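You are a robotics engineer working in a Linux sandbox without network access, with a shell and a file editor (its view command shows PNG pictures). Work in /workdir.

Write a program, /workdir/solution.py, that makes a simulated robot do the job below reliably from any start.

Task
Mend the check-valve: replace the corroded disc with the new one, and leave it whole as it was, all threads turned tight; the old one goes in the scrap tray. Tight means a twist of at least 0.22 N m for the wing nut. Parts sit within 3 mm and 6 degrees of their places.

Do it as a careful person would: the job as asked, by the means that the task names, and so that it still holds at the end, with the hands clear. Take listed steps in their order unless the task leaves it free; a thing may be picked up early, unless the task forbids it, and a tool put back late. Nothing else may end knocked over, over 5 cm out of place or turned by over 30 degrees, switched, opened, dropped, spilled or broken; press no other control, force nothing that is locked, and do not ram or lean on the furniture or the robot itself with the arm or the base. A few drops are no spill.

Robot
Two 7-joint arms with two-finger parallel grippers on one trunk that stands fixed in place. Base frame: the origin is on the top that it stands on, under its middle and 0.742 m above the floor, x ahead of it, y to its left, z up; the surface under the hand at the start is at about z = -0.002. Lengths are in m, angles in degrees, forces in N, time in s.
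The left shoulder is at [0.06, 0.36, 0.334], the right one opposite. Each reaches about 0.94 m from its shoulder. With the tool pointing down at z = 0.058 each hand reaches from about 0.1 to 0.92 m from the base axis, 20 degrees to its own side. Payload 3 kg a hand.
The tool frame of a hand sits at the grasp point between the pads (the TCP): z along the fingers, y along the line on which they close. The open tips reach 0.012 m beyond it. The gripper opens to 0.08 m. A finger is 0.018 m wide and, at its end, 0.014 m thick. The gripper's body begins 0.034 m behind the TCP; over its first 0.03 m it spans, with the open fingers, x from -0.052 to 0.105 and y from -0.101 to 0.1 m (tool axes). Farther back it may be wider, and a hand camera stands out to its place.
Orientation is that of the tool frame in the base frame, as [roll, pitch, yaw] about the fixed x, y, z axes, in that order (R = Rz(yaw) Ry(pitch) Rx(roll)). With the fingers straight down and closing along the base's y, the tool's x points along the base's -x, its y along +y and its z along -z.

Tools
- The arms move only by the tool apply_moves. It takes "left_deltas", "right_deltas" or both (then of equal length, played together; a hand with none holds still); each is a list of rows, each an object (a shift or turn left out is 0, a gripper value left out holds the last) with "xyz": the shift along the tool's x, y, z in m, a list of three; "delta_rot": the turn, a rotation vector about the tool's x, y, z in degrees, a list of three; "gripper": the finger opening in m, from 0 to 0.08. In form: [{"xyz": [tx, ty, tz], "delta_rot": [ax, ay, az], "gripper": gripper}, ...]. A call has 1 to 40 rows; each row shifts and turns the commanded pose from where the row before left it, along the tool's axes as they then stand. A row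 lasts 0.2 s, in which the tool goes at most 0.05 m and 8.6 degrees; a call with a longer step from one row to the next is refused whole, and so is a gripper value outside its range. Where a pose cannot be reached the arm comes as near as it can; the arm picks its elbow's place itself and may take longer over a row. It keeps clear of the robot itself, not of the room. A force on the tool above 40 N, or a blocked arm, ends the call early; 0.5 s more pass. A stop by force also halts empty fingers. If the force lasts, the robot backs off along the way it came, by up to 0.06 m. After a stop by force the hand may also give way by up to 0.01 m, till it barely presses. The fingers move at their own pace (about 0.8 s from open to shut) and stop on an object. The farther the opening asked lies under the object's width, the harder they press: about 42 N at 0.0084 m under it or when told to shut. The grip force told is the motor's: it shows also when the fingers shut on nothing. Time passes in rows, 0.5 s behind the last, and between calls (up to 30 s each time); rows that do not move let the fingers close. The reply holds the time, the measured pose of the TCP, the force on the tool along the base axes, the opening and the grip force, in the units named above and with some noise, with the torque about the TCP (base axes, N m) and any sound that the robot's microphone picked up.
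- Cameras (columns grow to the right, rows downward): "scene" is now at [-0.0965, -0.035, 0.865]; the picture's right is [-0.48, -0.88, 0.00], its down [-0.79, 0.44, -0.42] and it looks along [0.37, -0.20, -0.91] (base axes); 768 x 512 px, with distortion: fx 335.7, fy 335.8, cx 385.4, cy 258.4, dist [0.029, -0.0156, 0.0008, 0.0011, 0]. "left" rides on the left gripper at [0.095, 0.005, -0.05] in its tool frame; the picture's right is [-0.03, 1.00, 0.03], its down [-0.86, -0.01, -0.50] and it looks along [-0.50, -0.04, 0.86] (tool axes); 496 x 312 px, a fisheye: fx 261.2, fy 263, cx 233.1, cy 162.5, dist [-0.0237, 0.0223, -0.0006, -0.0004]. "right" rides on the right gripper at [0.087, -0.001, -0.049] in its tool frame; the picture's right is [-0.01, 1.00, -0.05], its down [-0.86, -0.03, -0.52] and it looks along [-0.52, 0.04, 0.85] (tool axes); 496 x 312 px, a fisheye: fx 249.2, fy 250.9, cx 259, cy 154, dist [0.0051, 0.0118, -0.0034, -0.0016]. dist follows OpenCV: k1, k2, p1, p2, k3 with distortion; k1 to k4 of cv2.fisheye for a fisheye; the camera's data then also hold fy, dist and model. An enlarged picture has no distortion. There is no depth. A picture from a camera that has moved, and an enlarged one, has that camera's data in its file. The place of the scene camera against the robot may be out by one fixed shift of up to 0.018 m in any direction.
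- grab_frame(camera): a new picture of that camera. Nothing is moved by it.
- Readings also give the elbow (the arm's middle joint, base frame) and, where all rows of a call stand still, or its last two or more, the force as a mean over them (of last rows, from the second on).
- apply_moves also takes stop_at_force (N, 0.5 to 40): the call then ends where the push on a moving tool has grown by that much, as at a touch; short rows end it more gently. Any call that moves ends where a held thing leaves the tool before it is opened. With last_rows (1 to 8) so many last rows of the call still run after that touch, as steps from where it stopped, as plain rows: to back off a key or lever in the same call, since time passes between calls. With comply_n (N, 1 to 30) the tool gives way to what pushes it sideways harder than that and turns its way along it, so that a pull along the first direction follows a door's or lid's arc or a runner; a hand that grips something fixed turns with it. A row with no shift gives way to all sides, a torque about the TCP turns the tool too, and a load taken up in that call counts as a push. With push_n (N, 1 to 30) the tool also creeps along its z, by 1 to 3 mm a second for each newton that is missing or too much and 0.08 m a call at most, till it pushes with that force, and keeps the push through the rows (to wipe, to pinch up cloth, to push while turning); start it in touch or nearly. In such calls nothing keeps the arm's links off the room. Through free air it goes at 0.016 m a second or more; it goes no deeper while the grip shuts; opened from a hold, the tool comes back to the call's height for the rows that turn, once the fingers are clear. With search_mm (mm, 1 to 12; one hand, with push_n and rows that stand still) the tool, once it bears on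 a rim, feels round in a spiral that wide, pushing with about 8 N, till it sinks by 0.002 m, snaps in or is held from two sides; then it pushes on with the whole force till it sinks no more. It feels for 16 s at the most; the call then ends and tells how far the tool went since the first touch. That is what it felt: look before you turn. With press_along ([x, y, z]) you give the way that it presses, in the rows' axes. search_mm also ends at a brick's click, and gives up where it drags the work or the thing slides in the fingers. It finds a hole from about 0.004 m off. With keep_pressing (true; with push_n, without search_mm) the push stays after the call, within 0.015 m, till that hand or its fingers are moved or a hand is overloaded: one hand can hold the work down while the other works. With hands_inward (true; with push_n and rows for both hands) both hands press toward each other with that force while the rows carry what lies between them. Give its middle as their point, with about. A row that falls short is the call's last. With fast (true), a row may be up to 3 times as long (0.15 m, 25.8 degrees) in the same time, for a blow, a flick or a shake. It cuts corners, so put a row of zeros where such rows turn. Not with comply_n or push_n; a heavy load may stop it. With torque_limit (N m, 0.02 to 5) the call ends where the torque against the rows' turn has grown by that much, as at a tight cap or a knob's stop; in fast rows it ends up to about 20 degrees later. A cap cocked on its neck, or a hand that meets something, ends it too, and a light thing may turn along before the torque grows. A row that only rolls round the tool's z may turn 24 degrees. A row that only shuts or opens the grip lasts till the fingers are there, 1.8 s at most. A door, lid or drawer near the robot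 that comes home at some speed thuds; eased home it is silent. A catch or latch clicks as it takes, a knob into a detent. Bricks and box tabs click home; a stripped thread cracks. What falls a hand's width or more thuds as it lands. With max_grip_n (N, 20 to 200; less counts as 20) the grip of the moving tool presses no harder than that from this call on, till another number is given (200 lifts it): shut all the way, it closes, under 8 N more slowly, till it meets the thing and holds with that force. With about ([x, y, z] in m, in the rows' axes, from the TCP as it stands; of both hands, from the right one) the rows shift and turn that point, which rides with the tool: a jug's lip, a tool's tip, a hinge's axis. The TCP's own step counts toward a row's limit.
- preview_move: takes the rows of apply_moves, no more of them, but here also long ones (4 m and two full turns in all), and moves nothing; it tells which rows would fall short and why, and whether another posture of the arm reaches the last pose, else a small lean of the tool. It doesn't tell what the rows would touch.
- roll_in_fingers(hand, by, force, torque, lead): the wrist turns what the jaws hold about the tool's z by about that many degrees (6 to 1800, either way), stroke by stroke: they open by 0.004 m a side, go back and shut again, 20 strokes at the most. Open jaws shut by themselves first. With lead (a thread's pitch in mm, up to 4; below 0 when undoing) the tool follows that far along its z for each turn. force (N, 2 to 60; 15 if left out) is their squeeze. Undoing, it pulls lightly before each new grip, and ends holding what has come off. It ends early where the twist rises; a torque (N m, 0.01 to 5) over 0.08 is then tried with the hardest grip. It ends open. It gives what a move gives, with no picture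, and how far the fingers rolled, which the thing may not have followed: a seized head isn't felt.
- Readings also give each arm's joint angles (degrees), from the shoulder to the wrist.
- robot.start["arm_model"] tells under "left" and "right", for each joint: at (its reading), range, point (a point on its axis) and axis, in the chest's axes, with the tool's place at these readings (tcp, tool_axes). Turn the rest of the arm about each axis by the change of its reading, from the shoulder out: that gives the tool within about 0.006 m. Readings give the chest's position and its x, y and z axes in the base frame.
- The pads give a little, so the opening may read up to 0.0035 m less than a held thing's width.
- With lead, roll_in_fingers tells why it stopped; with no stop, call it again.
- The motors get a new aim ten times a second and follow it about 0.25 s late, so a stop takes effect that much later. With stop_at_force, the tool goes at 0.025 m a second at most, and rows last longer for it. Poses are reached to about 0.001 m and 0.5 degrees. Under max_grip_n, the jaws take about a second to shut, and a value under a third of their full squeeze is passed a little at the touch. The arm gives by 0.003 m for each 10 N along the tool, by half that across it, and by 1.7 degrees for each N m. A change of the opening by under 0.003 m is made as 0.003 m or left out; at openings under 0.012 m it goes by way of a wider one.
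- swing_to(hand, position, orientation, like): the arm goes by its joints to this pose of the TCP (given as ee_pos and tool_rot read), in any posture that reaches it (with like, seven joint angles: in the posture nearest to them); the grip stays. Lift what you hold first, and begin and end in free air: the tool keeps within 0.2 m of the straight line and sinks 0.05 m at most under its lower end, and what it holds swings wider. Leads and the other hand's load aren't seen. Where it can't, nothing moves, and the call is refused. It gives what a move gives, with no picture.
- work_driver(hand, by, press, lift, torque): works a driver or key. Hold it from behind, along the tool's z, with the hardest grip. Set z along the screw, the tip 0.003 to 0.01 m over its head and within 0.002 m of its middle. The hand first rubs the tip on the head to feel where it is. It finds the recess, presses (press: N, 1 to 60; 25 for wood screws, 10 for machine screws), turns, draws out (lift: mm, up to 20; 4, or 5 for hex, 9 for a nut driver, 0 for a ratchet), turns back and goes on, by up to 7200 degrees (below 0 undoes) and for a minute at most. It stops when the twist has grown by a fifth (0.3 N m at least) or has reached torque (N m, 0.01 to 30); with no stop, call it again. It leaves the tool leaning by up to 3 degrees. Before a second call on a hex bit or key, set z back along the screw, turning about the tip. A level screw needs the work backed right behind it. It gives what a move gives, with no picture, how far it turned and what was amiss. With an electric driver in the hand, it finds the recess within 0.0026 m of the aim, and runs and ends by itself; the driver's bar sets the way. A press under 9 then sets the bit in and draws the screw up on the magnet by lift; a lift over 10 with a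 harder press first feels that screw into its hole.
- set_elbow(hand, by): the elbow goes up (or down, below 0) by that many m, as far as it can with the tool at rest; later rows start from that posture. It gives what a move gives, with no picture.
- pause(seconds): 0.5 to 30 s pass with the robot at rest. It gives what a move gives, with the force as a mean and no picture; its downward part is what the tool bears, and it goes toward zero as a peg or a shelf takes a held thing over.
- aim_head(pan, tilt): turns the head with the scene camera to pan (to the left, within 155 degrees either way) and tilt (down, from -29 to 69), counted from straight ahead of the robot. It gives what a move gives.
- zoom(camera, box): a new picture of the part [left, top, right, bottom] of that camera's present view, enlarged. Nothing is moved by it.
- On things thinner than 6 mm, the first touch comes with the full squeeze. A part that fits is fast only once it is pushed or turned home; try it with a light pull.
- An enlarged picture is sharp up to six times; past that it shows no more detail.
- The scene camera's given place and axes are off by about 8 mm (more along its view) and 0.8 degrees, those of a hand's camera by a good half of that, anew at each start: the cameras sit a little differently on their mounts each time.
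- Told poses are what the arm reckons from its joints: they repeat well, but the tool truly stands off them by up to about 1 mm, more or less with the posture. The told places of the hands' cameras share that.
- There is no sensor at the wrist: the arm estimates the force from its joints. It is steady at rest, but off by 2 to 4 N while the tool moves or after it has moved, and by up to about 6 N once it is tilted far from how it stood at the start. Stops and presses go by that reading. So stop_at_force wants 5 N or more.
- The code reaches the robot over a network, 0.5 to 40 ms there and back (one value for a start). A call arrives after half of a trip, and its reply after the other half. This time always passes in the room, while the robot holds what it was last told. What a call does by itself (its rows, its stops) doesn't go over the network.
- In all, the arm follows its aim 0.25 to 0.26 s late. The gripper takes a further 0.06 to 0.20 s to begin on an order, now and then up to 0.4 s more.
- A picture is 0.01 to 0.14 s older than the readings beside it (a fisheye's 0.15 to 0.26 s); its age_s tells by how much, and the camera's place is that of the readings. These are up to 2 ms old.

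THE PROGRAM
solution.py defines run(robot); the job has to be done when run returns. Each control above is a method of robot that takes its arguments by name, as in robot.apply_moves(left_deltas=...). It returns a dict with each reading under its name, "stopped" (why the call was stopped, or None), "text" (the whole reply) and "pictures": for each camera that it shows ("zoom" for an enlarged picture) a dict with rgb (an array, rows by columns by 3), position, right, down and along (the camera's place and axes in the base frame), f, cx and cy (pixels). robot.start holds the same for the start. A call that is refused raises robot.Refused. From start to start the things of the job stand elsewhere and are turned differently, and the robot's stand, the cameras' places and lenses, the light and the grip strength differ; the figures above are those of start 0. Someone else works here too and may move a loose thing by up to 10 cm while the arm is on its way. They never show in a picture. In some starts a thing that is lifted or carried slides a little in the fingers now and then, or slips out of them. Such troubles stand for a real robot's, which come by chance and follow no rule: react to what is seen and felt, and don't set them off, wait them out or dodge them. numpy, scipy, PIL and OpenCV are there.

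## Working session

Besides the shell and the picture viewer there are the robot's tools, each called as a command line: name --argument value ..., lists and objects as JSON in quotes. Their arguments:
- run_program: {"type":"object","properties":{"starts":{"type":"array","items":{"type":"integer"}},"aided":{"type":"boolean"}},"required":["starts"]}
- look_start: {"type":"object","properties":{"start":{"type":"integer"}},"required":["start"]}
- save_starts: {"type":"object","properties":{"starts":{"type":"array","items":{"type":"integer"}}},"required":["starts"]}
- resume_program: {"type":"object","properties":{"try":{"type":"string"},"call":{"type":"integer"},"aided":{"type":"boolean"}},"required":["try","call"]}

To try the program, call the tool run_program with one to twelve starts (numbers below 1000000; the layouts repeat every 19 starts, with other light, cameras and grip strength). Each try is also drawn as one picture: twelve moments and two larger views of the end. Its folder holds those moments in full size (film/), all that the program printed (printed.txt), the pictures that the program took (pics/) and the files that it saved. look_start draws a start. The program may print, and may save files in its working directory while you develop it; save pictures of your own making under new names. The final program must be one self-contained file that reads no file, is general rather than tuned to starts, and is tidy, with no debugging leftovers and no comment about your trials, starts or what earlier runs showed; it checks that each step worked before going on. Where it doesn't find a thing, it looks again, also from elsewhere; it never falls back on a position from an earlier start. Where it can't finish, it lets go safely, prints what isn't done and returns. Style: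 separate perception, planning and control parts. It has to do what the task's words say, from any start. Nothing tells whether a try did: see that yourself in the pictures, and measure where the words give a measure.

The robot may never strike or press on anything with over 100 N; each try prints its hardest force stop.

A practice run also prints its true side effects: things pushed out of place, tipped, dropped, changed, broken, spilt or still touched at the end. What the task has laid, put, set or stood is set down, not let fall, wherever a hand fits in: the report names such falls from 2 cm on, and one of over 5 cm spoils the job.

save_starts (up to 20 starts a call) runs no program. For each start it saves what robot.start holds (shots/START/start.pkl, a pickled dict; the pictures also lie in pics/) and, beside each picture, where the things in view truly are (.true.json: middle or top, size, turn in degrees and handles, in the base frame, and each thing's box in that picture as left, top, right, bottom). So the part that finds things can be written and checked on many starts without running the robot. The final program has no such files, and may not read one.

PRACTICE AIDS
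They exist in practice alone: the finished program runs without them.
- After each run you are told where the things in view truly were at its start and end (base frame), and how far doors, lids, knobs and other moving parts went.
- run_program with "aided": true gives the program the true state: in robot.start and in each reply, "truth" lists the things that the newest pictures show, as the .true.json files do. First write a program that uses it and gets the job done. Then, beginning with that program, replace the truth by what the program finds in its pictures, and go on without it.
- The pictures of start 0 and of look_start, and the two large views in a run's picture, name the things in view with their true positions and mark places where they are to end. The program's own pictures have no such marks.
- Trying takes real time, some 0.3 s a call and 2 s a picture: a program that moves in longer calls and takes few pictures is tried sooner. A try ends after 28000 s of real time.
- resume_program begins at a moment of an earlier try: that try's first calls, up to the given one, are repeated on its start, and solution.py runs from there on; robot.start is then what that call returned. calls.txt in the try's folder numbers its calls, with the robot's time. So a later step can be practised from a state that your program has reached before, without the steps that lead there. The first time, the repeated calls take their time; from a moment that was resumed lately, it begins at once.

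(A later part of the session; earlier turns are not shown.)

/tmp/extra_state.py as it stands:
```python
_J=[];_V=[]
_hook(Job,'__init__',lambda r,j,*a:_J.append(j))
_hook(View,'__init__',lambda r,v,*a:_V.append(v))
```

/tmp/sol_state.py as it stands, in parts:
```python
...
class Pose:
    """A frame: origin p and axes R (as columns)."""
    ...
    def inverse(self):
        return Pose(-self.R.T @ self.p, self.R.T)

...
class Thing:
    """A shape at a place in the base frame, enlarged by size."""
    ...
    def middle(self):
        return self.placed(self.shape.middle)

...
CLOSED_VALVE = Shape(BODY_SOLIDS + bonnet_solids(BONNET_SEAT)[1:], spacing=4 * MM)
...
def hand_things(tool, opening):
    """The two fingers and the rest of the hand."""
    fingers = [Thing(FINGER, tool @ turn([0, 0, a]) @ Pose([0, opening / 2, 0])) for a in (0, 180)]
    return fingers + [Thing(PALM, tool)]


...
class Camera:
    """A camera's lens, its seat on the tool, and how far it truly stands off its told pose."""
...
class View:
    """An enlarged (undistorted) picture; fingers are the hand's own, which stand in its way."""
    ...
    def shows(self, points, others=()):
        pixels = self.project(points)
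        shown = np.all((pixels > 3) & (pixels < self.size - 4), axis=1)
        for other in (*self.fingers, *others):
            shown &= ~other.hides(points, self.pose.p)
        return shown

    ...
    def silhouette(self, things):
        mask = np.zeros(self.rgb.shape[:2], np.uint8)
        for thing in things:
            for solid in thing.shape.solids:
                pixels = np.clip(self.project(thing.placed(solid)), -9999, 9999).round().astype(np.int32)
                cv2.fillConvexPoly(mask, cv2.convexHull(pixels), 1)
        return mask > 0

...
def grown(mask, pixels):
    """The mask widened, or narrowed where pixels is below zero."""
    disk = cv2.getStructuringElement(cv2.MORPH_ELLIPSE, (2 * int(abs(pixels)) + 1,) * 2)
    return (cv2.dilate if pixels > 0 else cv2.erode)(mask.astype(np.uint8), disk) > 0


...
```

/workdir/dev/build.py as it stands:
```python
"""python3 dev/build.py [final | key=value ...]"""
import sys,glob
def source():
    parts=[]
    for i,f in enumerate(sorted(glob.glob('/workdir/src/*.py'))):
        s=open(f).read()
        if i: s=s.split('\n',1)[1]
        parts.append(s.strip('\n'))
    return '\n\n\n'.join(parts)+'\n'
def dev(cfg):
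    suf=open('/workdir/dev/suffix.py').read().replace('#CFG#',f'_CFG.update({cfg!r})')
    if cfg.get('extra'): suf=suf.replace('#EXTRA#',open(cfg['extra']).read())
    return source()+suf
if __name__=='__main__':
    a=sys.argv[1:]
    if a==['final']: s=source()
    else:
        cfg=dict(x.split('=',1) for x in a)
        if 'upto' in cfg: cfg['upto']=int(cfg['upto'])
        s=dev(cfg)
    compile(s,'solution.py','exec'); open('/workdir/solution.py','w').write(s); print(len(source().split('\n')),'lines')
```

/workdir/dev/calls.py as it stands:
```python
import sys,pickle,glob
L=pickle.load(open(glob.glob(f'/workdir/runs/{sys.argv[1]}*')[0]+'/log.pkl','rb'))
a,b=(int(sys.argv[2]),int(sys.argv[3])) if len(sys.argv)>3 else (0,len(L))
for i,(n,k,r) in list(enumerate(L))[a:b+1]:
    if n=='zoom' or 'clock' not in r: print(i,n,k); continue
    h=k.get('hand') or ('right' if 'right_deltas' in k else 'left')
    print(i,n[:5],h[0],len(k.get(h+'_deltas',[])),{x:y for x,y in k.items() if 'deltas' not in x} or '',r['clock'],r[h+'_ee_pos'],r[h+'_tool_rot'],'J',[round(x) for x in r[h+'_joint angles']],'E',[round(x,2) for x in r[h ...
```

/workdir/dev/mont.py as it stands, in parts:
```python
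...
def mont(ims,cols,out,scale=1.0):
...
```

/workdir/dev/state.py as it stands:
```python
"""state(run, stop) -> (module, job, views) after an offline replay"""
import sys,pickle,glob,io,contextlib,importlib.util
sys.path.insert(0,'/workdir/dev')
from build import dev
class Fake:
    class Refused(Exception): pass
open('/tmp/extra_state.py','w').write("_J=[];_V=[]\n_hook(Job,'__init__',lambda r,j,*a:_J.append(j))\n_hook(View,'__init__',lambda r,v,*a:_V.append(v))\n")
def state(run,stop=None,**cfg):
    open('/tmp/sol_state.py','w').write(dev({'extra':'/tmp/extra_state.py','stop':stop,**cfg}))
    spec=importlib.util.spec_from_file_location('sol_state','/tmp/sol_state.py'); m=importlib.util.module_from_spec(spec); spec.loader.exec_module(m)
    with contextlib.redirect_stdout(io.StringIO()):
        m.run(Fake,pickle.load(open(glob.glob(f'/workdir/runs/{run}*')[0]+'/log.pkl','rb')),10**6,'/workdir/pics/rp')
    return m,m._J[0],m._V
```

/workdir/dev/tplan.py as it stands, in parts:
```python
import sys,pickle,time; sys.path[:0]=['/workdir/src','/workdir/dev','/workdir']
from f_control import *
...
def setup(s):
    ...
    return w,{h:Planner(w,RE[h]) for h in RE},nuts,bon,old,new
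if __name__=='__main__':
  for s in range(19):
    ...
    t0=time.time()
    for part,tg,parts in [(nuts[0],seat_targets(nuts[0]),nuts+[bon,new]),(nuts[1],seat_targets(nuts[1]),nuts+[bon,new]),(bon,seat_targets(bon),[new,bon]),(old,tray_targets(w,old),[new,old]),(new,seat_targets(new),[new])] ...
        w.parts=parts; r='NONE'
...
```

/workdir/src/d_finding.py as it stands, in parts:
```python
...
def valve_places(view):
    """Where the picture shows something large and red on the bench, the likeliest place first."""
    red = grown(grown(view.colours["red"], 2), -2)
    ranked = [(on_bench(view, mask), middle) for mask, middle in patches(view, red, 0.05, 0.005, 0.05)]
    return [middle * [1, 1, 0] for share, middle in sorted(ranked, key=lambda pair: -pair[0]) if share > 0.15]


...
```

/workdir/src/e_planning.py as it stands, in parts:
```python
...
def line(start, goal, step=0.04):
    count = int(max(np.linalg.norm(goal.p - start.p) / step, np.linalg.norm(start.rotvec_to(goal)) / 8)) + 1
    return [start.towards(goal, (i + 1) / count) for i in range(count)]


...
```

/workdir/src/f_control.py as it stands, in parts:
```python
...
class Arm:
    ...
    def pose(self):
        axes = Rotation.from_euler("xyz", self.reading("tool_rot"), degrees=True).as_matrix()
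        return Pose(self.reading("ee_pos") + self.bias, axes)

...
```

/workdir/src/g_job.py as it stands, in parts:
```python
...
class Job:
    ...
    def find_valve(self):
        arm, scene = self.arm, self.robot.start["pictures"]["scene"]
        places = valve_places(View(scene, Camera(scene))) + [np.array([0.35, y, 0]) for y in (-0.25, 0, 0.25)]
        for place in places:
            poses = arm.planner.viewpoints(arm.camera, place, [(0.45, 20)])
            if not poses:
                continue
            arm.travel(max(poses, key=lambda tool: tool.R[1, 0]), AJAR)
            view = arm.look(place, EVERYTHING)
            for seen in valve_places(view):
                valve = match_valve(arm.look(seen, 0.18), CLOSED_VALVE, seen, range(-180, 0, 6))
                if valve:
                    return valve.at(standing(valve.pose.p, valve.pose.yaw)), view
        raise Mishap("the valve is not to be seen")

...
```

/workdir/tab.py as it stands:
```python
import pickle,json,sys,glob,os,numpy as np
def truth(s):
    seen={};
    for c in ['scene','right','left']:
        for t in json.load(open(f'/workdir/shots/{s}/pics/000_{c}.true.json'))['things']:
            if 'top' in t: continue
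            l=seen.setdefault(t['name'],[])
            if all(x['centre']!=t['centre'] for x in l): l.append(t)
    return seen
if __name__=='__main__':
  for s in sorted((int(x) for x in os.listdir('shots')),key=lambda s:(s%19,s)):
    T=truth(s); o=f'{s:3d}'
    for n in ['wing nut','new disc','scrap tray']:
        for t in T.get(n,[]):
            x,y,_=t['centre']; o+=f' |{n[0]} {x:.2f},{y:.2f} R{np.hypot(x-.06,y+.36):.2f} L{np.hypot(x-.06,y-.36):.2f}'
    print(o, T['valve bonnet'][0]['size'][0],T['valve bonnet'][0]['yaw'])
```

run_program --starts '[19,20,21,22,23,24,25,26,27,28]' --aided true

```text
start 19: the program ran to its end; ended at 51 s after 26 calls; force stops 0; side effects: none; picture: runs/018_start19/film.png
truly, at the start (base frame, m): new disc middle [0.186, -0.095, 0.034], turned 173.0 degrees; valve bonnet middle [0.259, -0.235, 0.089], turned -91.0 degrees; wing nut middle [0.26, -0.179, 0.09], turned -91.0 degrees; wing nut middle [0.258, -0.292, 0.09], turned -91.0 degrees; scrap tray top [0.23, -0.443, 0.002], turned -66.0 degrees; valve leaflet middle [0.469, -0.331, 0.129], turned -86.0 degrees; scrap tray middle [0.23, -0.443, 0.013], turned -66.0 degrees; clamping nut middle [0.158, -0.654, 0.006], turned -129.0 degrees; channel plate middle [0.353, -0.792, 0.011], turned -96.0 degrees; plate rest middle [0.205, -0.754, 0.005], turned -68.0 degrees; clamping nut middle [0.1, -0.655, 0.006], turned -121.0 degrees; channel plate middle [0.216, -0.791, 0.015], turned -91.0 degrees
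truly, at the end (base frame, m): new disc middle [0.186, -0.095, 0.034], turned 173.0 degrees; valve bonnet middle [0.259, -0.235, 0.089], turned -91.0 degrees; wing nut middle [0.26, -0.179, 0.09], turned -91.0 degrees; wing nut middle [0.258, -0.292, 0.09], turned -91.0 degrees; scrap tray top [0.23, -0.443, 0.002], turned -66.0 degrees; cap nut middle [0.275, 0.224, 0.028], turned -118.0 degrees; copper ring middle [0.193, 0.24, 0.015], turned -116.0 degrees; ring peg middle [0.193, 0.24, 0.008], turned -116.0 degrees; stop disc middle [0.172, 0.304, 0.004], turned -22.0 degrees; nozzle middle [0.244, 0.373, 0.03], turned -153.0 degrees; channel plate middle [0.046, -0.788, 0.015], turned -91.0 degrees
[0] 0s == survey  left
[5] 10s leaflet [ 371.6 -314.2   -1.5] yaw 2.0 0.48 err [ 2.5 20.3  9.5] yaw 88.0 tilt 0.0/0 #0
[20] 36s calib [ 258.7 -235.5   -1. ] yaw -91.3 size 1.0061 cam [-4.7  7.4 -0.5] [-0.   0.3  0.5] ['0.53#1', '0.74#2', '0.74#3', '0.57#4', '0.53#5', '0.68#6']
[20] 36s leaflet [ 374.4 -342.6   -1. ] yaw 4.0 0.45 err [ 5.2 -4.7 10. ] yaw -90.0 tilt 0.0/0 #7
[26] 51s tray [ 228.8 -440.9   -1. ] yaw 23.2 [141. 120.  60.] sup 0.45  #8
[26] 51s spot new disc ['[184.4 -94.3  -1. ] yaw 3.1 err [-1.6  0.7  1.1] yaw 10.1 tilt 0.0/0', '[  62.8 -604.5   -1. ] yaw 1.2 err [-123.2 -509.5    1.1] yaw 8.2 tilt 0.0/0', '[ 158.4 -859.8   -1. ] yaw 2.2 err [ -27.6 -764.8    1.1] yaw 9.2 tilt 0.0/0'] #9
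stop: asked
calls 27 clock 51 real 56 cpu 10

start 20: the program ran to its end; ended at 53 s after 27 calls; force stops 0; side effects: none; picture: runs/018_start20/film.png
truly, at the start (base frame, m): new disc middle [0.44, -0.29, 0.032], turned -161.0 degrees; valve bonnet middle [0.352, -0.273, 0.087], turned -97.0 degrees; wing nut middle [0.358, -0.217, 0.088], turned -97.0 degrees; wing nut middle [0.345, -0.33, 0.088], turned -97.0 degrees; scrap tray top [0.276, -0.446, -0.001], turned -108.0 degrees; valve leaflet middle [0.601, -0.356, 0.125], turned -94.0 degrees; scrap tray middle [0.276, -0.446, 0.011], turned -108.0 degrees; clamping nut middle [0.294, -0.67, 0.003], turned -118.0 degrees; clamping nut middle [0.228, -0.682, 0.003], turned -118.0 degrees; cap nut middle [0.385, 0.17, 0.027], turned -102.0 degrees
truly, at the end (base frame, m): new disc middle [0.44, -0.29, 0.032], turned -161.0 degrees; valve bonnet middle [0.352, -0.273, 0.087], turned -97.0 degrees; wing nut middle [0.358, -0.217, 0.088], turned -97.0 degrees; wing nut middle [0.345, -0.33, 0.088], turned -97.0 degrees; scrap tray top [0.276, -0.446, -0.001], turned -108.0 degrees; scrap tray middle [0.276, -0.446, 0.011], turned -108.0 degrees; valve leaflet middle [0.601, -0.356, 0.125], turned -94.0 degrees; channel plate middle [0.074, -0.797, 0.01], turned -99.0 degrees; copper ring middle [0.308, 0.18, 0.014], turned -123.0 degrees
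[0] 0s == survey  left
[5] 10s leaflet [ 506.8 -316.3   -5.7] yaw -6.0 0.51 err [ 5.3 29.3  9.3] yaw 88.0 tilt 0.0/0 #0
[20] 34s calib [ 351.6 -273.4   -5.8] yaw -96.6 size 1.0113 cam [-2.2 -1.8 -5.6] [-0.1  0.4 -0.3] ['0.81#1', '0.55#2', '0.62#3', '0.81#4', '0.61#5', '0.72#6']
[20] 34s leaflet [ 510.7 -349.7   -5.8] yaw -4.0 0.44999999999999996 err [ 9.4 -0.7  9.2] yaw -90.0 tilt 0.0/0 #7
[27] 53s tray [ 277.9 -447.3   -5.8] yaw 162.1 [150. 120.  60.] sup 0.52 err [ 1.9 -1.3 -1.8] yaw -89.9 tilt 0.0/0 #8
[27] 53s spot new disc ['[ 439.8 -291.1   -5.8] yaw -2.1 err [-0.2 -1.1 -1.5] yaw -21.1 tilt 0.0/0', '[ 315.4 -990.4   -5.8] yaw -3.3 err [-124.6 -700.4   -1.5] yaw -22.3 tilt 0.0/0', '[  200.5 -1046.9    -5.8] yaw 5.8 err [-239.5 -756.9   -1.5] yaw -13.2 tilt 0.0/0', '[ 336.9 -747.7   -5.8] yaw 2.6 err [-103.1 -457.7   -1.5] yaw -16.4 tilt 0.0/0', '[ 101.  -719.5   -5.8] yaw 0.6 err [-339.  -429.5   -1.5] yaw -18.4 tilt 0.0/0'] #9
stop: asked
calls 28 clock 53 real 65 cpu 12

start 21: the program ran to its end; ended at 46 s after 25 calls; force stops 0; side effects: none; picture: runs/018_start21/film.png
truly, at the start (base frame, m): new disc middle [0.361, -0.157, 0.029], turned -102.0 degrees; valve bonnet middle [0.315, -0.302, 0.082], turned -87.0 degrees; wing nut middle [0.313, -0.247, 0.085], turned 171.0 degrees; wing nut middle [0.318, -0.357, 0.085], turned 148.0 degrees; scrap tray top [0.3, -0.479, -0.002], turned -88.0 degrees; valve leaflet middle [0.55, -0.384, 0.132], turned -85.0 degrees; scrap tray middle [0.3, -0.479, 0.009], turned -88.0 degrees; clamping nut middle [0.337, -0.716, 0.002], turned -64.0 degrees
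truly, at the end (base frame, m): new disc middle [0.361, -0.157, 0.029], turned -102.0 degrees; valve bonnet middle [0.315, -0.302, 0.082], turned -87.0 degrees; wing nut middle [0.313, -0.247, 0.085], turned 171.0 degrees; wing nut middle [0.318, -0.357, 0.085], turned 148.0 degrees; scrap tray top [0.3, -0.479, -0.002], turned -88.0 degrees; copper ring middle [0.213, 0.177, 0.013], turned -96.0 degrees; ring peg middle [0.213, 0.177, 0.005], turned -96.0 degrees; cap nut middle [0.332, 0.225, 0.021], turned -136.0 degrees; nozzle middle [0.325, 0.3, 0.022], turned -87.0 degrees
[0] 0s == survey  left
[5] 10s leaflet [ 450.7 -329.2  -13.7] yaw 3.0 0.53 err [ 0.5 60.  -5.7] yaw 88.0 tilt 0.0/0 #0
[19] 34s calib [ 315.2 -302.2   -7.1] yaw -87.4 size 0.9783 cam [-3.3  0.9  5.1] [-0.3  0.3 -0.1] ['0.76#1', '0.55#2', '0.63#3', '0.63#4', '0.59#5', '0.73#6']
[19] 34s leaflet [ 453.1 -410.6   -7.1] yaw 5.0 0.48 err [  2.8 -17.8   0.9] yaw -90.0 tilt 0.0/0 #7
[25] 46s tray [ 299.9 -481.1   -7.1] yaw -0.7 [150. 120.  60.] sup 0.45  #8
[25] 46s spot new disc ['[ 361.4 -156.6   -7.1] yaw -1.6 err [ 0.4  0.4 -1. ] yaw -79.6 tilt 0.0/0', '[  226.7 -1269.8    -7.1] yaw -0.9 err [ -134.3 -1112.8    -1. ] yaw -78.9 tilt 0.0/0', '[  169.1 -1271.6    -7.1] yaw 1.3 err [ -191.9 -1114.6    -1. ] yaw -76.7 tilt 0.0/0', '[  291.  -1094.     -7.1] yaw -4.2 err [ -70. -937.   -1.] yaw -82.2 tilt 0.0/0', '[  402.6 -1027.4    -7.1] yaw 0.3 err [  41.6 -870.4   -1. ] yaw -77.7 tilt 0.0/0', '[ 141.9 -812.4   -7.1] yaw 0.2 err [-219.1 -655.4   -1. ] yaw -77.8 tilt 0.0/0', '[ 224.7 -842.4   -7.1] yaw -2.3 err [-136.3 -685.4   -1. ] yaw -80.3 tilt 0.0/0', '[ 389.5 -841.6   -7.1] yaw -1.0 err [  28.5 -684.6   -1. ] yaw -79.0 tilt 0.0/0', '[  412.6 -1265.     -7.1] yaw 4.8 err [   51.6 -1108.     -1.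 ] yaw -73.2 tilt 0.0/0'] #9
stop: asked
calls 26 clock 46 real 59 cpu 10

start 22: the program ran to its end; ended at 51 s after 27 calls; force stops 0; side effects: none; picture: runs/018_start22/film.png
truly, at the start (base frame, m): new disc middle [0.387, -0.114, 0.026], turned -1.0 degrees; valve bonnet middle [0.319, -0.259, 0.08], turned -88.0 degrees; wing nut middle [0.318, -0.204, 0.082], turned 104.0 degrees; wing nut middle [0.321, -0.313, 0.08], turned -88.0 degrees; scrap tray top [0.274, -0.417, -0.005], turned -96.0 degrees; scrap tray middle [0.274, -0.417, 0.006], turned -96.0 degrees; valve leaflet middle [0.542, -0.25, 0.116], turned -89.0 degrees; clamping nut middle [0.243, -0.668, -0.001], turned -79.0 degrees; clamping nut middle [0.165, -0.677, -0.001], turned -59.0 degrees
truly, at the end (base frame, m): new disc middle [0.387, -0.114, 0.026], turned -1.0 degrees; valve bonnet middle [0.319, -0.259, 0.08], turned -88.0 degrees; wing nut middle [0.318, -0.204, 0.082], turned 104.0 degrees; wing nut middle [0.321, -0.313, 0.08], turned -88.0 degrees; scrap tray top [0.274, -0.417, -0.005], turned -96.0 degrees; scrap tray middle [0.274, -0.417, 0.006], turned -96.0 degrees; valve leaflet middle [0.542, -0.25, 0.116], turned -89.0 degrees; clamping nut middle [0.243, -0.668, -0.001], turned -79.0 degrees; clamping nut middle [0.165, -0.677, -0.001], turned -59.0 degrees
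[0] 0s == survey  left
[5] 11s leaflet [ 460.2 -273.   -16.5] yaw -1.0 0.58 err [ 18.2 -24.8   7.5] yaw 88.0 tilt 0.0/0 #0
[21] 38s calib [ 319.2 -258.    -8.5] yaw -88.6 size 0.9715 cam [-3.2  2.1  4.4] [ 0.2 -0.2  0.1] ['0.74#1', '0.54#2', '0.52#3', '0.71#4', '0.59#5', '0.71#6']
[21] 38s leaflet [ 451.7 -235.3   -8.5] yaw -1.0 0.43 err [ 9.6 12.9 15.5] yaw 88.0 tilt 0.0/0 #7
[27] 51s tray [ 274.1 -416.9   -8.5] yaw 173.7 [150. 112.  60.] sup 0.46 err [0.1 0.1 0.5] yaw 89.7 tilt 0.0/0 #8
[27] 51s spot new disc ['[ 388.  -113.3   -8.5] yaw -2.4 err [1.  0.7 0.4] yaw -1.4 tilt 0.0/0', '[ 326.6 -751.5   -8.5] yaw 0.1 err [ -60.4 -637.5    0.4] yaw 1.1 tilt 0.0/0', '[ 420.6 -690.2   -8.5] yaw 3.0 err [  33.6 -576.2    0.4] yaw 4.0 tilt 0.0/0', '[ 267.9 -697.5   -8.5] yaw 2.8 err [-119.1 -583.5    0.4] yaw 3.8 tilt 0.0/0', '[  308.4 -1046.     -8.5] yaw -0.1 err [ -78.6 -932.     0.4] yaw 0.9 tilt 0.0/0'] #9
stop: asked
calls 28 clock 51 real 65 cpu 13

start 23: the program ran to its end; ended at 48 s after 26 calls; force stops 0; side effects: none; picture: runs/018_start23/film.png
truly, at the start (base frame, m): new disc middle [0.351, -0.175, 0.027], turned 66.0 degrees; valve bonnet middle [0.361, -0.35, 0.081], turned -95.0 degrees; wing nut middle [0.365, -0.295, 0.082], turned 137.0 degrees; wing nut middle [0.356, -0.405, 0.081], turned -95.0 degrees; scrap tray top [0.384, -0.57, -0.004], turned -97.0 degrees; scrap tray middle [0.384, -0.57, 0.008], turned -97.0 degrees; valve leaflet middle [0.613, -0.326, 0.129], turned -95.0 degrees; clamping nut middle [0.274, -0.753, 0.0], turned -122.0 degrees
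truly, at the end (base frame, m): new disc middle [0.351, -0.175, 0.027], turned 66.0 degrees; valve bonnet middle [0.361, -0.35, 0.081], turned -95.0 degrees; wing nut middle [0.365, -0.295, 0.082], turned 137.0 degrees; wing nut middle [0.356, -0.405, 0.081], turned -95.0 degrees; scrap tray top [0.384, -0.57, -0.004], turned -97.0 degrees; valve leaflet middle [0.613, -0.326, 0.129], turned -95.0 degrees; scrap tray middle [0.384, -0.57, 0.008], turned -97.0 degrees
[0] 0s == survey  left
[5] 11s leaflet [ 513.4 -321.8  -20.2] yaw -6.0 0.46 err [-0.2 -6.3 -9.2] yaw 89.0 tilt 0.0/0 #0
[20] 35s calib [ 360.9 -350.6   -7.8] yaw -94.5 size 0.9767 cam [ 3.2  1.5 -3. ] [ 0.1 -0.  -0.2] ['0.77#1', '0.60#2', '0.63#3', '0.65#4', '0.65#5', '0.73#6']
[20] 35s leaflet [ 515.8 -324.    -7.8] yaw -5.0 0.46 err [ 2.4 -6.7  3.2] yaw -90.0 tilt 0.0/0 #7
[26] 48s tray [ 383.6 -572.9   -7.8] yaw 173.1 [150. 128.  60.] sup 0.54 err [-0.4 -2.9 -0.8] yaw -89.9 tilt 0.0/0 #8
[26] 48s spot new disc ['[ 349.9 -176.7   -7.8] yaw 3.6 err [-1.1 -1.7  0.3] yaw -62.4 tilt 0.0/0', '[ 387.9 -874.4   -7.8] yaw -2.3 err [  36.9 -699.4    0.3] yaw -68.3 tilt 0.0/0', '[ 290.9 -836.    -7.8] yaw -3.7 err [ -60.1 -661.     0.3] yaw -69.7 tilt 0.0/0'] #9
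stop: asked
calls 27 clock 48 real 51 cpu 12

start 24: the program ran to its end; ended at 46 s after 25 calls; force stops 0; side effects: none; picture: runs/018_start24/film.png
truly, at the start (base frame, m): new disc middle [0.347, -0.097, 0.027], turned 105.0 degrees; valve bonnet middle [0.36, -0.264, 0.081], turned -86.0 degrees; wing nut middle [0.356, -0.209, 0.083], turned 52.0 degrees; wing nut middle [0.365, -0.319, 0.083], turned 16.0 degrees; scrap tray top [0.326, -0.48, -0.004], turned -97.0 degrees; valve leaflet middle [0.564, -0.322, 0.131], turned -80.0 degrees; scrap tray middle [0.326, -0.48, 0.008], turned -97.0 degrees; clamping nut middle [0.324, -0.687, 0.0], turned -41.0 degrees
truly, at the end (base frame, m): new disc middle [0.347, -0.097, 0.027], turned 105.0 degrees; valve bonnet middle [0.36, -0.264, 0.081], turned -86.0 degrees; wing nut middle [0.356, -0.209, 0.083], turned 52.0 degrees; wing nut middle [0.365, -0.319, 0.083], turned 16.0 degrees; scrap tray top [0.326, -0.48, -0.004], turned -97.0 degrees; valve leaflet middle [0.564, -0.322, 0.131], turned -80.0 degrees; cap nut middle [0.322, 0.26, 0.021], turned -38.0 degrees; scrap tray middle [0.326, -0.48, 0.008], turned -97.0 degrees
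[0] 0s == survey  left
[5] 10s leaflet [ 455.3 -287.9  -15.8] yaw 8.0 0.54 err [-9.6 48.  -6.8] yaw 88.0 tilt 0.0/0 #0
[19] 33s calib [ 360.9 -264.1   -8.2] yaw -85.5 size 0.9876 cam [-3.3 -0.9 -4.1] [0.1 0.  0.1] ['0.69#1', '0.52#2', '0.55#3', '0.52#4', '0.65#5', '0.63#6']
[19] 33s leaflet [ 468.  -341.7   -8.2] yaw 10.0 0.47000000000000003 err [ 2.4 -2.3  0.8] yaw -90.0 tilt 0.0/0 #7
[25] 46s tray [ 326.2 -482.6   -8.2] yaw 173.5 [141. 120.  60.] sup 0.45 err [ 0.2 -2.6 -1.2] yaw -89.5 tilt 0.0/0 #8
[25] 46s spot new disc ['[347.6 -97.4  -8.2] yaw -2.2 err [ 0.6 -0.4  0.2] yaw 72.8 tilt 0.0/0', '[ 388.5 -740.7   -8.2] yaw 0.3 err [  41.5 -643.7    0.2] yaw 75.3 tilt 0.0/0', '[ 243.3 -730.3   -8.2] yaw -0.8 err [-103.7 -633.3    0.2] yaw 74.2 tilt 0.0/0', '[ 251.8 -740.5   -8.2] yaw 1.7 err [ -95.2 -643.5    0.2] yaw 76.7 tilt 0.0/0'] #9
stop: asked
calls 26 clock 46 real 52 cpu 10

start 25: the program ran to its end; ended at 53 s after 26 calls; force stops 0; side effects: none; picture: runs/018_start25/film.png
truly, at the start (base frame, m): new disc middle [0.27, -0.073, 0.033], turned -179.0 degrees; valve bonnet middle [0.345, -0.24, 0.087], turned -83.0 degrees; wing nut middle [0.339, -0.185, 0.09], turned -167.0 degrees; wing nut middle [0.352, -0.294, 0.09], turned -38.0 degrees; scrap tray top [0.259, -0.447, 0.002], turned -134.0 degrees; valve leaflet middle [0.594, -0.218, 0.134], turned -85.0 degrees; scrap tray middle [0.259, -0.447, 0.012], turned -134.0 degrees; clamping nut middle [0.317, -0.625, 0.006], turned -128.0 degrees; clamping nut middle [0.23, -0.671, 0.006], turned -128.0 degrees; plate rest middle [0.341, -0.765, 0.004], turned -86.0 degrees; channel plate middle [0.313, -0.793, 0.013], turned -82.0 degrees; channel plate middle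 [0.392, -0.804, 0.013], turned -81.0 degrees
truly, at the end (base frame, m): new disc middle [0.27, -0.073, 0.033], turned -179.0 degrees; valve bonnet middle [0.345, -0.24, 0.087], turned -83.0 degrees; wing nut middle [0.339, -0.185, 0.09], turned -167.0 degrees; wing nut middle [0.352, -0.294, 0.09], turned -38.0 degrees; scrap tray top [0.259, -0.447, 0.002], turned -134.0 degrees; valve leaflet middle [0.594, -0.218, 0.134], turned -85.0 degrees; cap nut middle [0.312, 0.276, 0.029], turned -69.0 degrees; copper ring middle [0.181, 0.262, 0.017], turned -87.0 degrees
[0] 0s == survey  left
[5] 10s leaflet [ 507.3 -237.4   -6.5] yaw 6.0 0.47 err [12.7 -9.  -0.5] yaw -89.0 tilt 0.0/0 #0
[20] 36s calib [ 345.8 -239.1   -2.7] yaw -82.9 size 0.9817 cam [-1.9 -0.1  3.9] [-0.1 -0.4 -0.3] ['0.70#1', '0.60#2', '0.66#3', '0.61#4', '0.64#5', '0.66#6']
[20] 36s leaflet [ 497.2 -225.8   -2.7] yaw 5.0 0.46 err [2.8 0.9 3.3] yaw -90.0 tilt 0.0/0 #7
[26] 53s tray [ 260.6 -445.1   -2.7] yaw 135.7 [150. 112.  60.] sup 0.47  #8
[26] 53s spot new disc ['[270.2 -71.7  -2.7] yaw -1.9 err [ 0.2  1.3 -0.4] yaw -2.9 tilt 0.0/0'] #9
stop: asked
calls 27 clock 53 real 68 cpu 16

start 26: the program ran to its end; ended at 52 s after 26 calls; force stops 0; side effects: none; picture: runs/018_start26/film.png
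truly, at the start (base frame, m): new disc middle [0.184, -0.199, 0.036], turned -119.0 degrees; valve bonnet middle [0.378, -0.2, 0.091], turned -84.0 degrees; wing nut middle [0.372, -0.143, 0.093], turned -169.0 degrees; wing nut middle [0.384, -0.256, 0.094], turned 150.0 degrees; scrap tray top [0.354, -0.438, 0.004], turned -41.0 degrees; scrap tray middle [0.354, -0.438, 0.015], turned -41.0 degrees; valve leaflet middle [0.608, -0.264, 0.127], turned -96.0 degrees; clamping nut middle [0.335, -0.612, 0.008], turned -85.0 degrees; clamping nut middle [0.276, -0.616, 0.008], turned -47.0 degrees; plate rest middle [0.399, -0.743, 0.006], turned -71.0 degrees; channel plate middle [0.407, -0.757, 0.015], turned -84.0 degrees; channel plate middle [0.318, -0.766, 0.015], turned -84.0 degrees; channel plate middle [0.535, -0.754, 0.015], turned -87.0 degrees; channel plate middle [0.228, -0.776, 0.015], turned -83.0 degrees
truly, at the end (base frame, m): new disc middle [0.184, -0.199, 0.036], turned -119.0 degrees; valve bonnet middle [0.378, -0.2, 0.091], turned -84.0 degrees; wing nut middle [0.372, -0.143, 0.093], turned -169.0 degrees; wing nut middle [0.384, -0.256, 0.094], turned 150.0 degrees; scrap tray top [0.354, -0.438, 0.004], turned -41.0 degrees; scrap tray middle [0.354, -0.438, 0.015], turned -41.0 degrees; valve leaflet middle [0.608, -0.264, 0.127], turned -96.0 degrees; clamping nut middle [0.335, -0.612, 0.008], turned -85.0 degrees; clamping nut middle [0.276, -0.616, 0.008], turned -47.0 degrees; plate rest middle [0.399, -0.743, 0.006], turned -71.0 degrees; channel plate middle [0.407, -0.757, 0.015], turned -84.0 degrees
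[0] 0s == survey  left
[5] 10s leaflet [ 527.7 -208.4  -11.5] yaw -7.0 0.53 err [19.  43.5  1.5] yaw 89.0 tilt 0.0/0 #0
[20] 37s calib [ 378.5 -198.8    0.2] yaw -83.7 size 1.0050 cam [ -3.1   6.1 -11.7] [-0.3  0.2 -0.2] ['0.72#1', '0.71#2', '0.57#3', '0.67#4', '0.65#5', '0.61#6']
[20] 37s leaflet [ 523.  -234.3    0.2] yaw -8.0 0.47 err [14.  15.8 13.2] yaw 88.0 tilt 0.0/0 #7
[26] 52s tray [ 356.9 -436.5    0.2] yaw 49.1 [141. 120.  60.] sup 0.48 err [2.9 1.5 0.2] yaw -89.9 tilt 0.0/0 #8
[26] 52s spot new disc ['[ 184.3 -197.7    0.2] yaw 4.6 err [0.3 1.3 0.3] yaw -56.4 tilt 0.0/0', '[ 238.1 -699.8    0.2] yaw 1.1 err [  54.1 -500.8    0.3] yaw -59.9 tilt 0.0/0', '[ 330.5 -680.4    0.2] yaw -0.1 err [ 146.5 -481.4    0.3] yaw -61.1 tilt 0.0/0', '[ 386.9 -674.7    0.2] yaw -2.6 err [ 202.9 -475.7    0.3] yaw -63.6 tilt 0.0/0', '[ 332.2 -564.7    0.2] yaw -1.8 err [ 148.2 -365.7    0.3] yaw -62.8 tilt 0.0/0'] #9
stop: asked
calls 27 clock 52 real 63 cpu 12

start 27: the program ran to its end; ended at 21 s after 13 calls; force stops 0; side effects: none; picture: runs/018_start27/film.png
truly, at the start (base frame, m): new disc middle [0.264, -0.146, 0.027], turned -137.0 degrees; valve bonnet middle [0.371, -0.196, 0.082], turned -86.0 degrees; wing nut middle [0.367, -0.141, 0.082], turned -86.0 degrees; wing nut middle [0.375, -0.251, 0.084], turned 166.0 degrees; scrap tray top [0.331, -0.417, -0.004], turned -65.0 degrees; scrap tray middle [0.331, -0.417, 0.006], turned -65.0 degrees; valve leaflet middle [0.591, -0.296, 0.123], turned -98.0 degrees; clamping nut middle [0.42, -0.609, 0.0], turned -130.0 degrees; clamping nut middle [0.291, -0.605, 0.0], turned -71.0 degrees; channel plate middle [0.381, -0.754, 0.008], turned -86.0 degrees; channel plate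 middle [0.192, -0.708, 0.006], turned -83.0 degrees; channel plate middle [0.464, -0.747, 0.008], turned -86.0 degrees; channel plate middle [0.297, -0.76, 0.008], turned -86.0 degrees
truly, at the end (base frame, m): new disc middle [0.264, -0.146, 0.027], turned -137.0 degrees; valve bonnet middle [0.371, -0.196, 0.082], turned -86.0 degrees; wing nut middle [0.367, -0.141, 0.082], turned -86.0 degrees; wing nut middle [0.375, -0.251, 0.084], turned 166.0 degrees; scrap tray top [0.331, -0.417, -0.004], turned -65.0 degrees; cap nut middle [0.36, 0.301, 0.025], turned -66.0 degrees; injector leaflet middle [0.501, 0.563, 0.123], turned -83.0 degrees; nozzle middle [0.299, 0.435, 0.022], turned -127.0 degrees; stop disc middle [0.296, 0.371, -0.002], turned -60.0 degrees; copper ring middle [0.192, 0.342, 0.011], turned -45.0 degrees; ring peg middle [0.192, 0.342, 0.003], turned -45.0 degrees
[0] 0s == survey  left
[13] 21s MISHAP the valve is not to be seen
Traceback (most recent call last):
  File "solution.py", line 1439, in run
    try: _real_run(_R)
         ~~~~~~~~~^^^^
  File "solution.py", line 1347, in run
    Job(robot).mend()
    ~~~~~~~~~~~~~~~^^
  File "solution.py", line 1332, in mend
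    self.survey()
    ~~~~~~~~~~~^^
  File "solution.py", line 1401, in g
    r = f(*a, **k)
  File "solution.py", line 1401, in g
    r = f(*a, **k)
  File "solution.py", line 1151, in survey
    world.valve, first = self.find_valve()
                         ~~~~~~~~~~~~~~~^^
  File "solution.py", line 1123, in find_valve
    raise Mishap("the valve is not to be seen")
<run_path>.Mishap: the valve is not to be seen

calls 14 clock 21 real 19 cpu 1

start 28: the program ran to its end; ended at 49 s after 25 calls; force stops 0; side effects: none; picture: runs/018_start28/film.png
truly, at the start (base frame, m): new disc middle [0.405, -0.091, 0.027], turned -158.0 degrees; valve bonnet middle [0.404, -0.222, 0.083], turned -85.0 degrees; wing nut middle [0.399, -0.166, 0.083], turned -85.0 degrees; wing nut middle [0.409, -0.278, 0.085], turned -178.0 degrees; scrap tray top [0.356, -0.437, -0.005], turned -64.0 degrees; valve leaflet middle [0.638, -0.092, 0.121], turned -89.0 degrees; scrap tray middle [0.356, -0.437, 0.006], turned -64.0 degrees; clamping nut middle [0.417, -0.645, 0.0], turned -92.0 degrees; clamping nut middle [0.349, -0.646, 0.0], turned -76.0 degrees
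truly, at the end (base frame, m): new disc middle [0.405, -0.091, 0.027], turned -158.0 degrees; valve bonnet middle [0.404, -0.222, 0.083], turned -85.0 degrees; wing nut middle [0.399, -0.166, 0.083], turned -85.0 degrees; wing nut middle [0.409, -0.278, 0.085], turned -178.0 degrees; scrap tray top [0.356, -0.437, -0.005], turned -64.0 degrees; scrap tray middle [0.356, -0.437, 0.006], turned -64.0 degrees; valve leaflet middle [0.638, -0.092, 0.121], turned -89.0 degrees; clamping nut middle [0.349, -0.646, 0.0], turned -76.0 degrees
[0] 0s == survey  left
[5] 10s leaflet [544.  -92.5  -5.4] yaw 1.0 0.43000000000000005 err [ 6.   1.3 13.6] yaw -90.0 tilt 0.0/0 #0
[20] 36s calib [ 404.6 -221.5   -8.6] yaw -84.6 size 1.0005 cam [ 1.1 -1.3  3.7] [-0.3 -0.4  0.5] ['0.68#1', '0.51#2', '0.69#3', '0.52#4', '0.52#5', '0.58#6']
[20] 36s leaflet [544.6 -81.5  -8.6] yaw 0.0 0.45999999999999996 err [ 6.6 10.5 10.4] yaw 89.0 tilt 0.0/0 #7
   [25] apply_moves left hand out of reach, approached as far as the arm can: row 5 (row 5: the arm would meet the other arm; short by 0.004 m and 0.0 degrees)
[25] 49s MISHAP the left arm fell short of its goal
Traceback (most recent call last):
  File "solution.py", line 1439, in run
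    try: _real_run(_R)
         ~~~~~~~~~^^^^
  File "solution.py", line 1347, in run
    Job(robot).mend()
    ~~~~~~~~~~~~~~~^^
  File "solution.py", line 1332, in mend
    self.survey()
    ~~~~~~~~~~~^^
  File "solution.py", line 1401, in g
    r = f(*a, **k)
  File "solution.py", line 1401, in g
    r = f(*a, **k)
  File "solution.py", line 1166, in survey
    wide += itertools.islice(self.look_over(valve.pose.p, 0.35), 3)
  File "solution.py", line 1145, in look_over
    arm.travel(pose, AJAR)
    ~~~~~~~~~~^^^^^^^^^^^^
  File "solution.py", line 1040, in travel
    self.arrive(self.planner.route(self.aim, goal, max(self.width, opening or 0), self.load), opening)
    ~~~~~~~~~~~^^^^^^^^^^^^^^^^^^^^^^^^^^^^^^^^^^^^^^^^^^^^^^^^^^^^^^^^^^^^^^^^^^^^^^^^^^^^^^^^^^^^^^^
  File "solution.py", line 1036, in arrive
    raise Mishap(f"the {self.side} arm fell short of its goal")
<run_path>.Mishap: the left arm fell short of its goal

calls 26 clock 49 real 39 cpu 3
```

```bash
cd /workdir && python3 dev/calls.py 018_start28 19 25 | cut -c1-200; cat > /tmp/d2.py <<'E'
import sys; sys.path.insert(0,'/workdir/dev')
from state import *; from mont import mont
import numpy as np,cv2
m,j,V=state('018_start27')
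ims=[];ms=[]
for v in V[:4]:
    c=v.colours
    im=v.rgb[:,:,::-1].copy(); ims.append(cv2.resize(im,(496,496))); im[c['red']]=(0,0,255); im[c['bench']]=(0,128,0); ms.append(cv2.resize(im,(496,496)))
    print(v.camera.bench_tone.round(2).tolist(), [p.round(2).tolist() for p in m.valve_places(v)])
mont(ims+ms,4,'/workdir/pics/v.png',0.6)
E
python3 /tmp/d2.py
```

```text
19 apply l 14  36.3 [0.3773, -0.1829, 0.1639] [-180.0, -30.0, -59.9] J [37, 24, 17, 126, -49, 3, -141] E [0.21, 0.22, 0.59] F [0.3, 2.2, 0.5] T 0.08 w 0.0296 
20 zoom {'camera': 'left', 'box': [93, 20, 371, 298]}
21 apply l 23  42.9 [0.4583, 0.0208, 0.2265] [-179.9, 0.3, 60.0] J [12, 4, 28, 131, -2, 46, -78] E [0.15, 0.3, 0.64] F [-2.4, -3.5, -1.1] T -0.01 w 0.0296 
22 zoom {'camera': 'left', 'box': [39, 0, 429, 312]}
23 apply l 18  47.0 [0.3361, -0.3427, 0.2269] [-180.0, 0.2, 149.9] J [57, 46, 18, 68, -14, 68, 45] E [0.19, 0.11, 0.5] F [-1.4, -0.7, -3.6] T 0.07 w 0.0296 
24 zoom {'camera': 'left', 'box': [39, 0, 429, 312]}
25 apply l 13  48.6 [0.2643, -0.268, 0.2275] [-179.9, 0.3, 143.9] J [53, 27, 22, 99, -12, 56, 43] E [0.16, 0.17, 0.58] F [0.3, -0.4, -1.8] T -0.06 w 0.0296 
[-0.03999999910593033, 0.23000000417232513, 4.349999904632568] [[0.38, -0.21, 0.0]]
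[0.009999999776482582, 0.25, 4.570000171661377] [[0.78, -0.23, 0.0]]
[0.009999999776482582, 0.25, 4.570000171661377] [[0.78, -0.23, 0.0]]
[0.009999999776482582, 0.25, 4.570000171661377] [[0.76, -0.24, 0.0]]
```

View /workdir/pics/v.png

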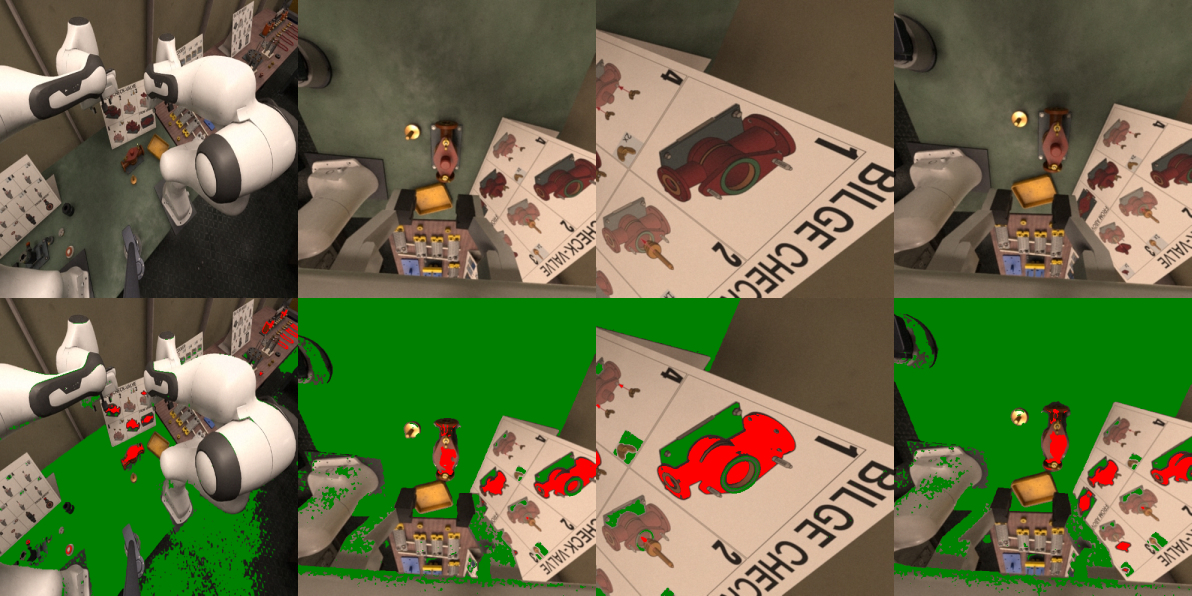

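```bash
cd /workdir && cat > dev/tones.py <<'E'
import sys,glob; sys.path[:0]=['/workdir/dev','/workdir/src','/workdir']
import pickle
from g_job import *
from tplan import setup
def views(run):
    L=pickle.load(open(run+'/log.pkl','rb')); st=L[0][2]; cams={}; out=[]; last=st
    for n,k,r in L:
        if n=='zoom':
            h=k['camera']; pose=lambda r:Pose(r[h+'_ee_pos'],Rotation.from_euler('xyz',r[h+'_tool_rot'],degrees=True).as_matrix())
            if h not in cams: cams[h]=Camera(st['pictures'][h],pose(st))
            out.append(View(r['pictures']['zoom'],cams[h],hand_things(pose(last),last[h+'_gripper_width'])[:2]))
        elif 'clock' in r: last=r
    return out
def tones(v):
    v.colours
    r,g,b=cv2.split(np.log(cv2.GaussianBlur(v.rgb.astype(np.float32),(0,0),1.2)+4)); return np.dstack([r-g,g-b,g])-v.camera.bench_tone
if __name__=='__main__':
  ims=[]
  for run in sorted(sum([glob.glob(f'/workdir/runs/{p}*') for p in sys.argv[1:]],[])):
    s=int(run.split('start')[1]); w,PL,nuts,bon,old,new=setup(s%19 if s>38 else s)
    S={k:[] for k in 'vdtl'}
    for v in views(run)[:14]:
        T=tones(v); V=Thing(CLOSED_VALVE,w.valve.pose,w.valve.size)
        for k,t,occ in (('v',bon,nuts),('d',new,[V]),('t',w.tray,[V]+w.stands),('l',w.leaflet,[V,new])):
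            if not v.shows(t.middle[None])[0]: continue
            m=grown(v.silhouette([t]),-5 if k!='l' else -20)&~v.finger_mask&~grown(v.silhouette([o for o in occ if v.pose.inverse()(o.middle)[2]>0.1]),6); m[430:]=0
            x=T[m]; S[k].append(x[np.random.permutation(len(x))[:400]])
    im=np.full((300,300,3),255,np.uint8)
    px=lambda x:(int((x[0]+.3)*180),int(299-(x[1]+.4)*150))
    for g in np.arange(-.2,1.5,.2): cv2.line(im,px((g,-1)),px((g,2)),(0,0,0) if abs(g)<.01 else (220,)*3); cv2.line(im,px((-1,g)),px((2,g)),(0,0,0) if abs(g)<.01 else (220,)*3)
    for k,c in zip('ltdv',((255,128,0),(0,200,255),(0,150,0),(0,0,255))):
        for x in np.vstack(S[k] or [np.zeros((0,3))]): cv2.circle(im,px(x),0,c)
    cv2.putText(im,f'{s} {v.camera.bench_tone[0]:.2f} {v.camera.bench_tone[1]:.2f}',(60,15),0,.5,0); ims.append(im)
  from mont import mont; mont(ims,5,'/workdir/pics/v.png')
E
sed -i 's/seat_targets(nuts\[0\])/seat_targets(w,nuts[0])/; s/seat_targets(nuts\[1\])/seat_targets(w,nuts[1])/; s/seat_targets(bon)/seat_targets(w,bon)/; s/seat_targets(new)/seat_targets(w,new)/' dev/tplan.py; python3 dev/tones.py 018
```

```text
(no output)
```

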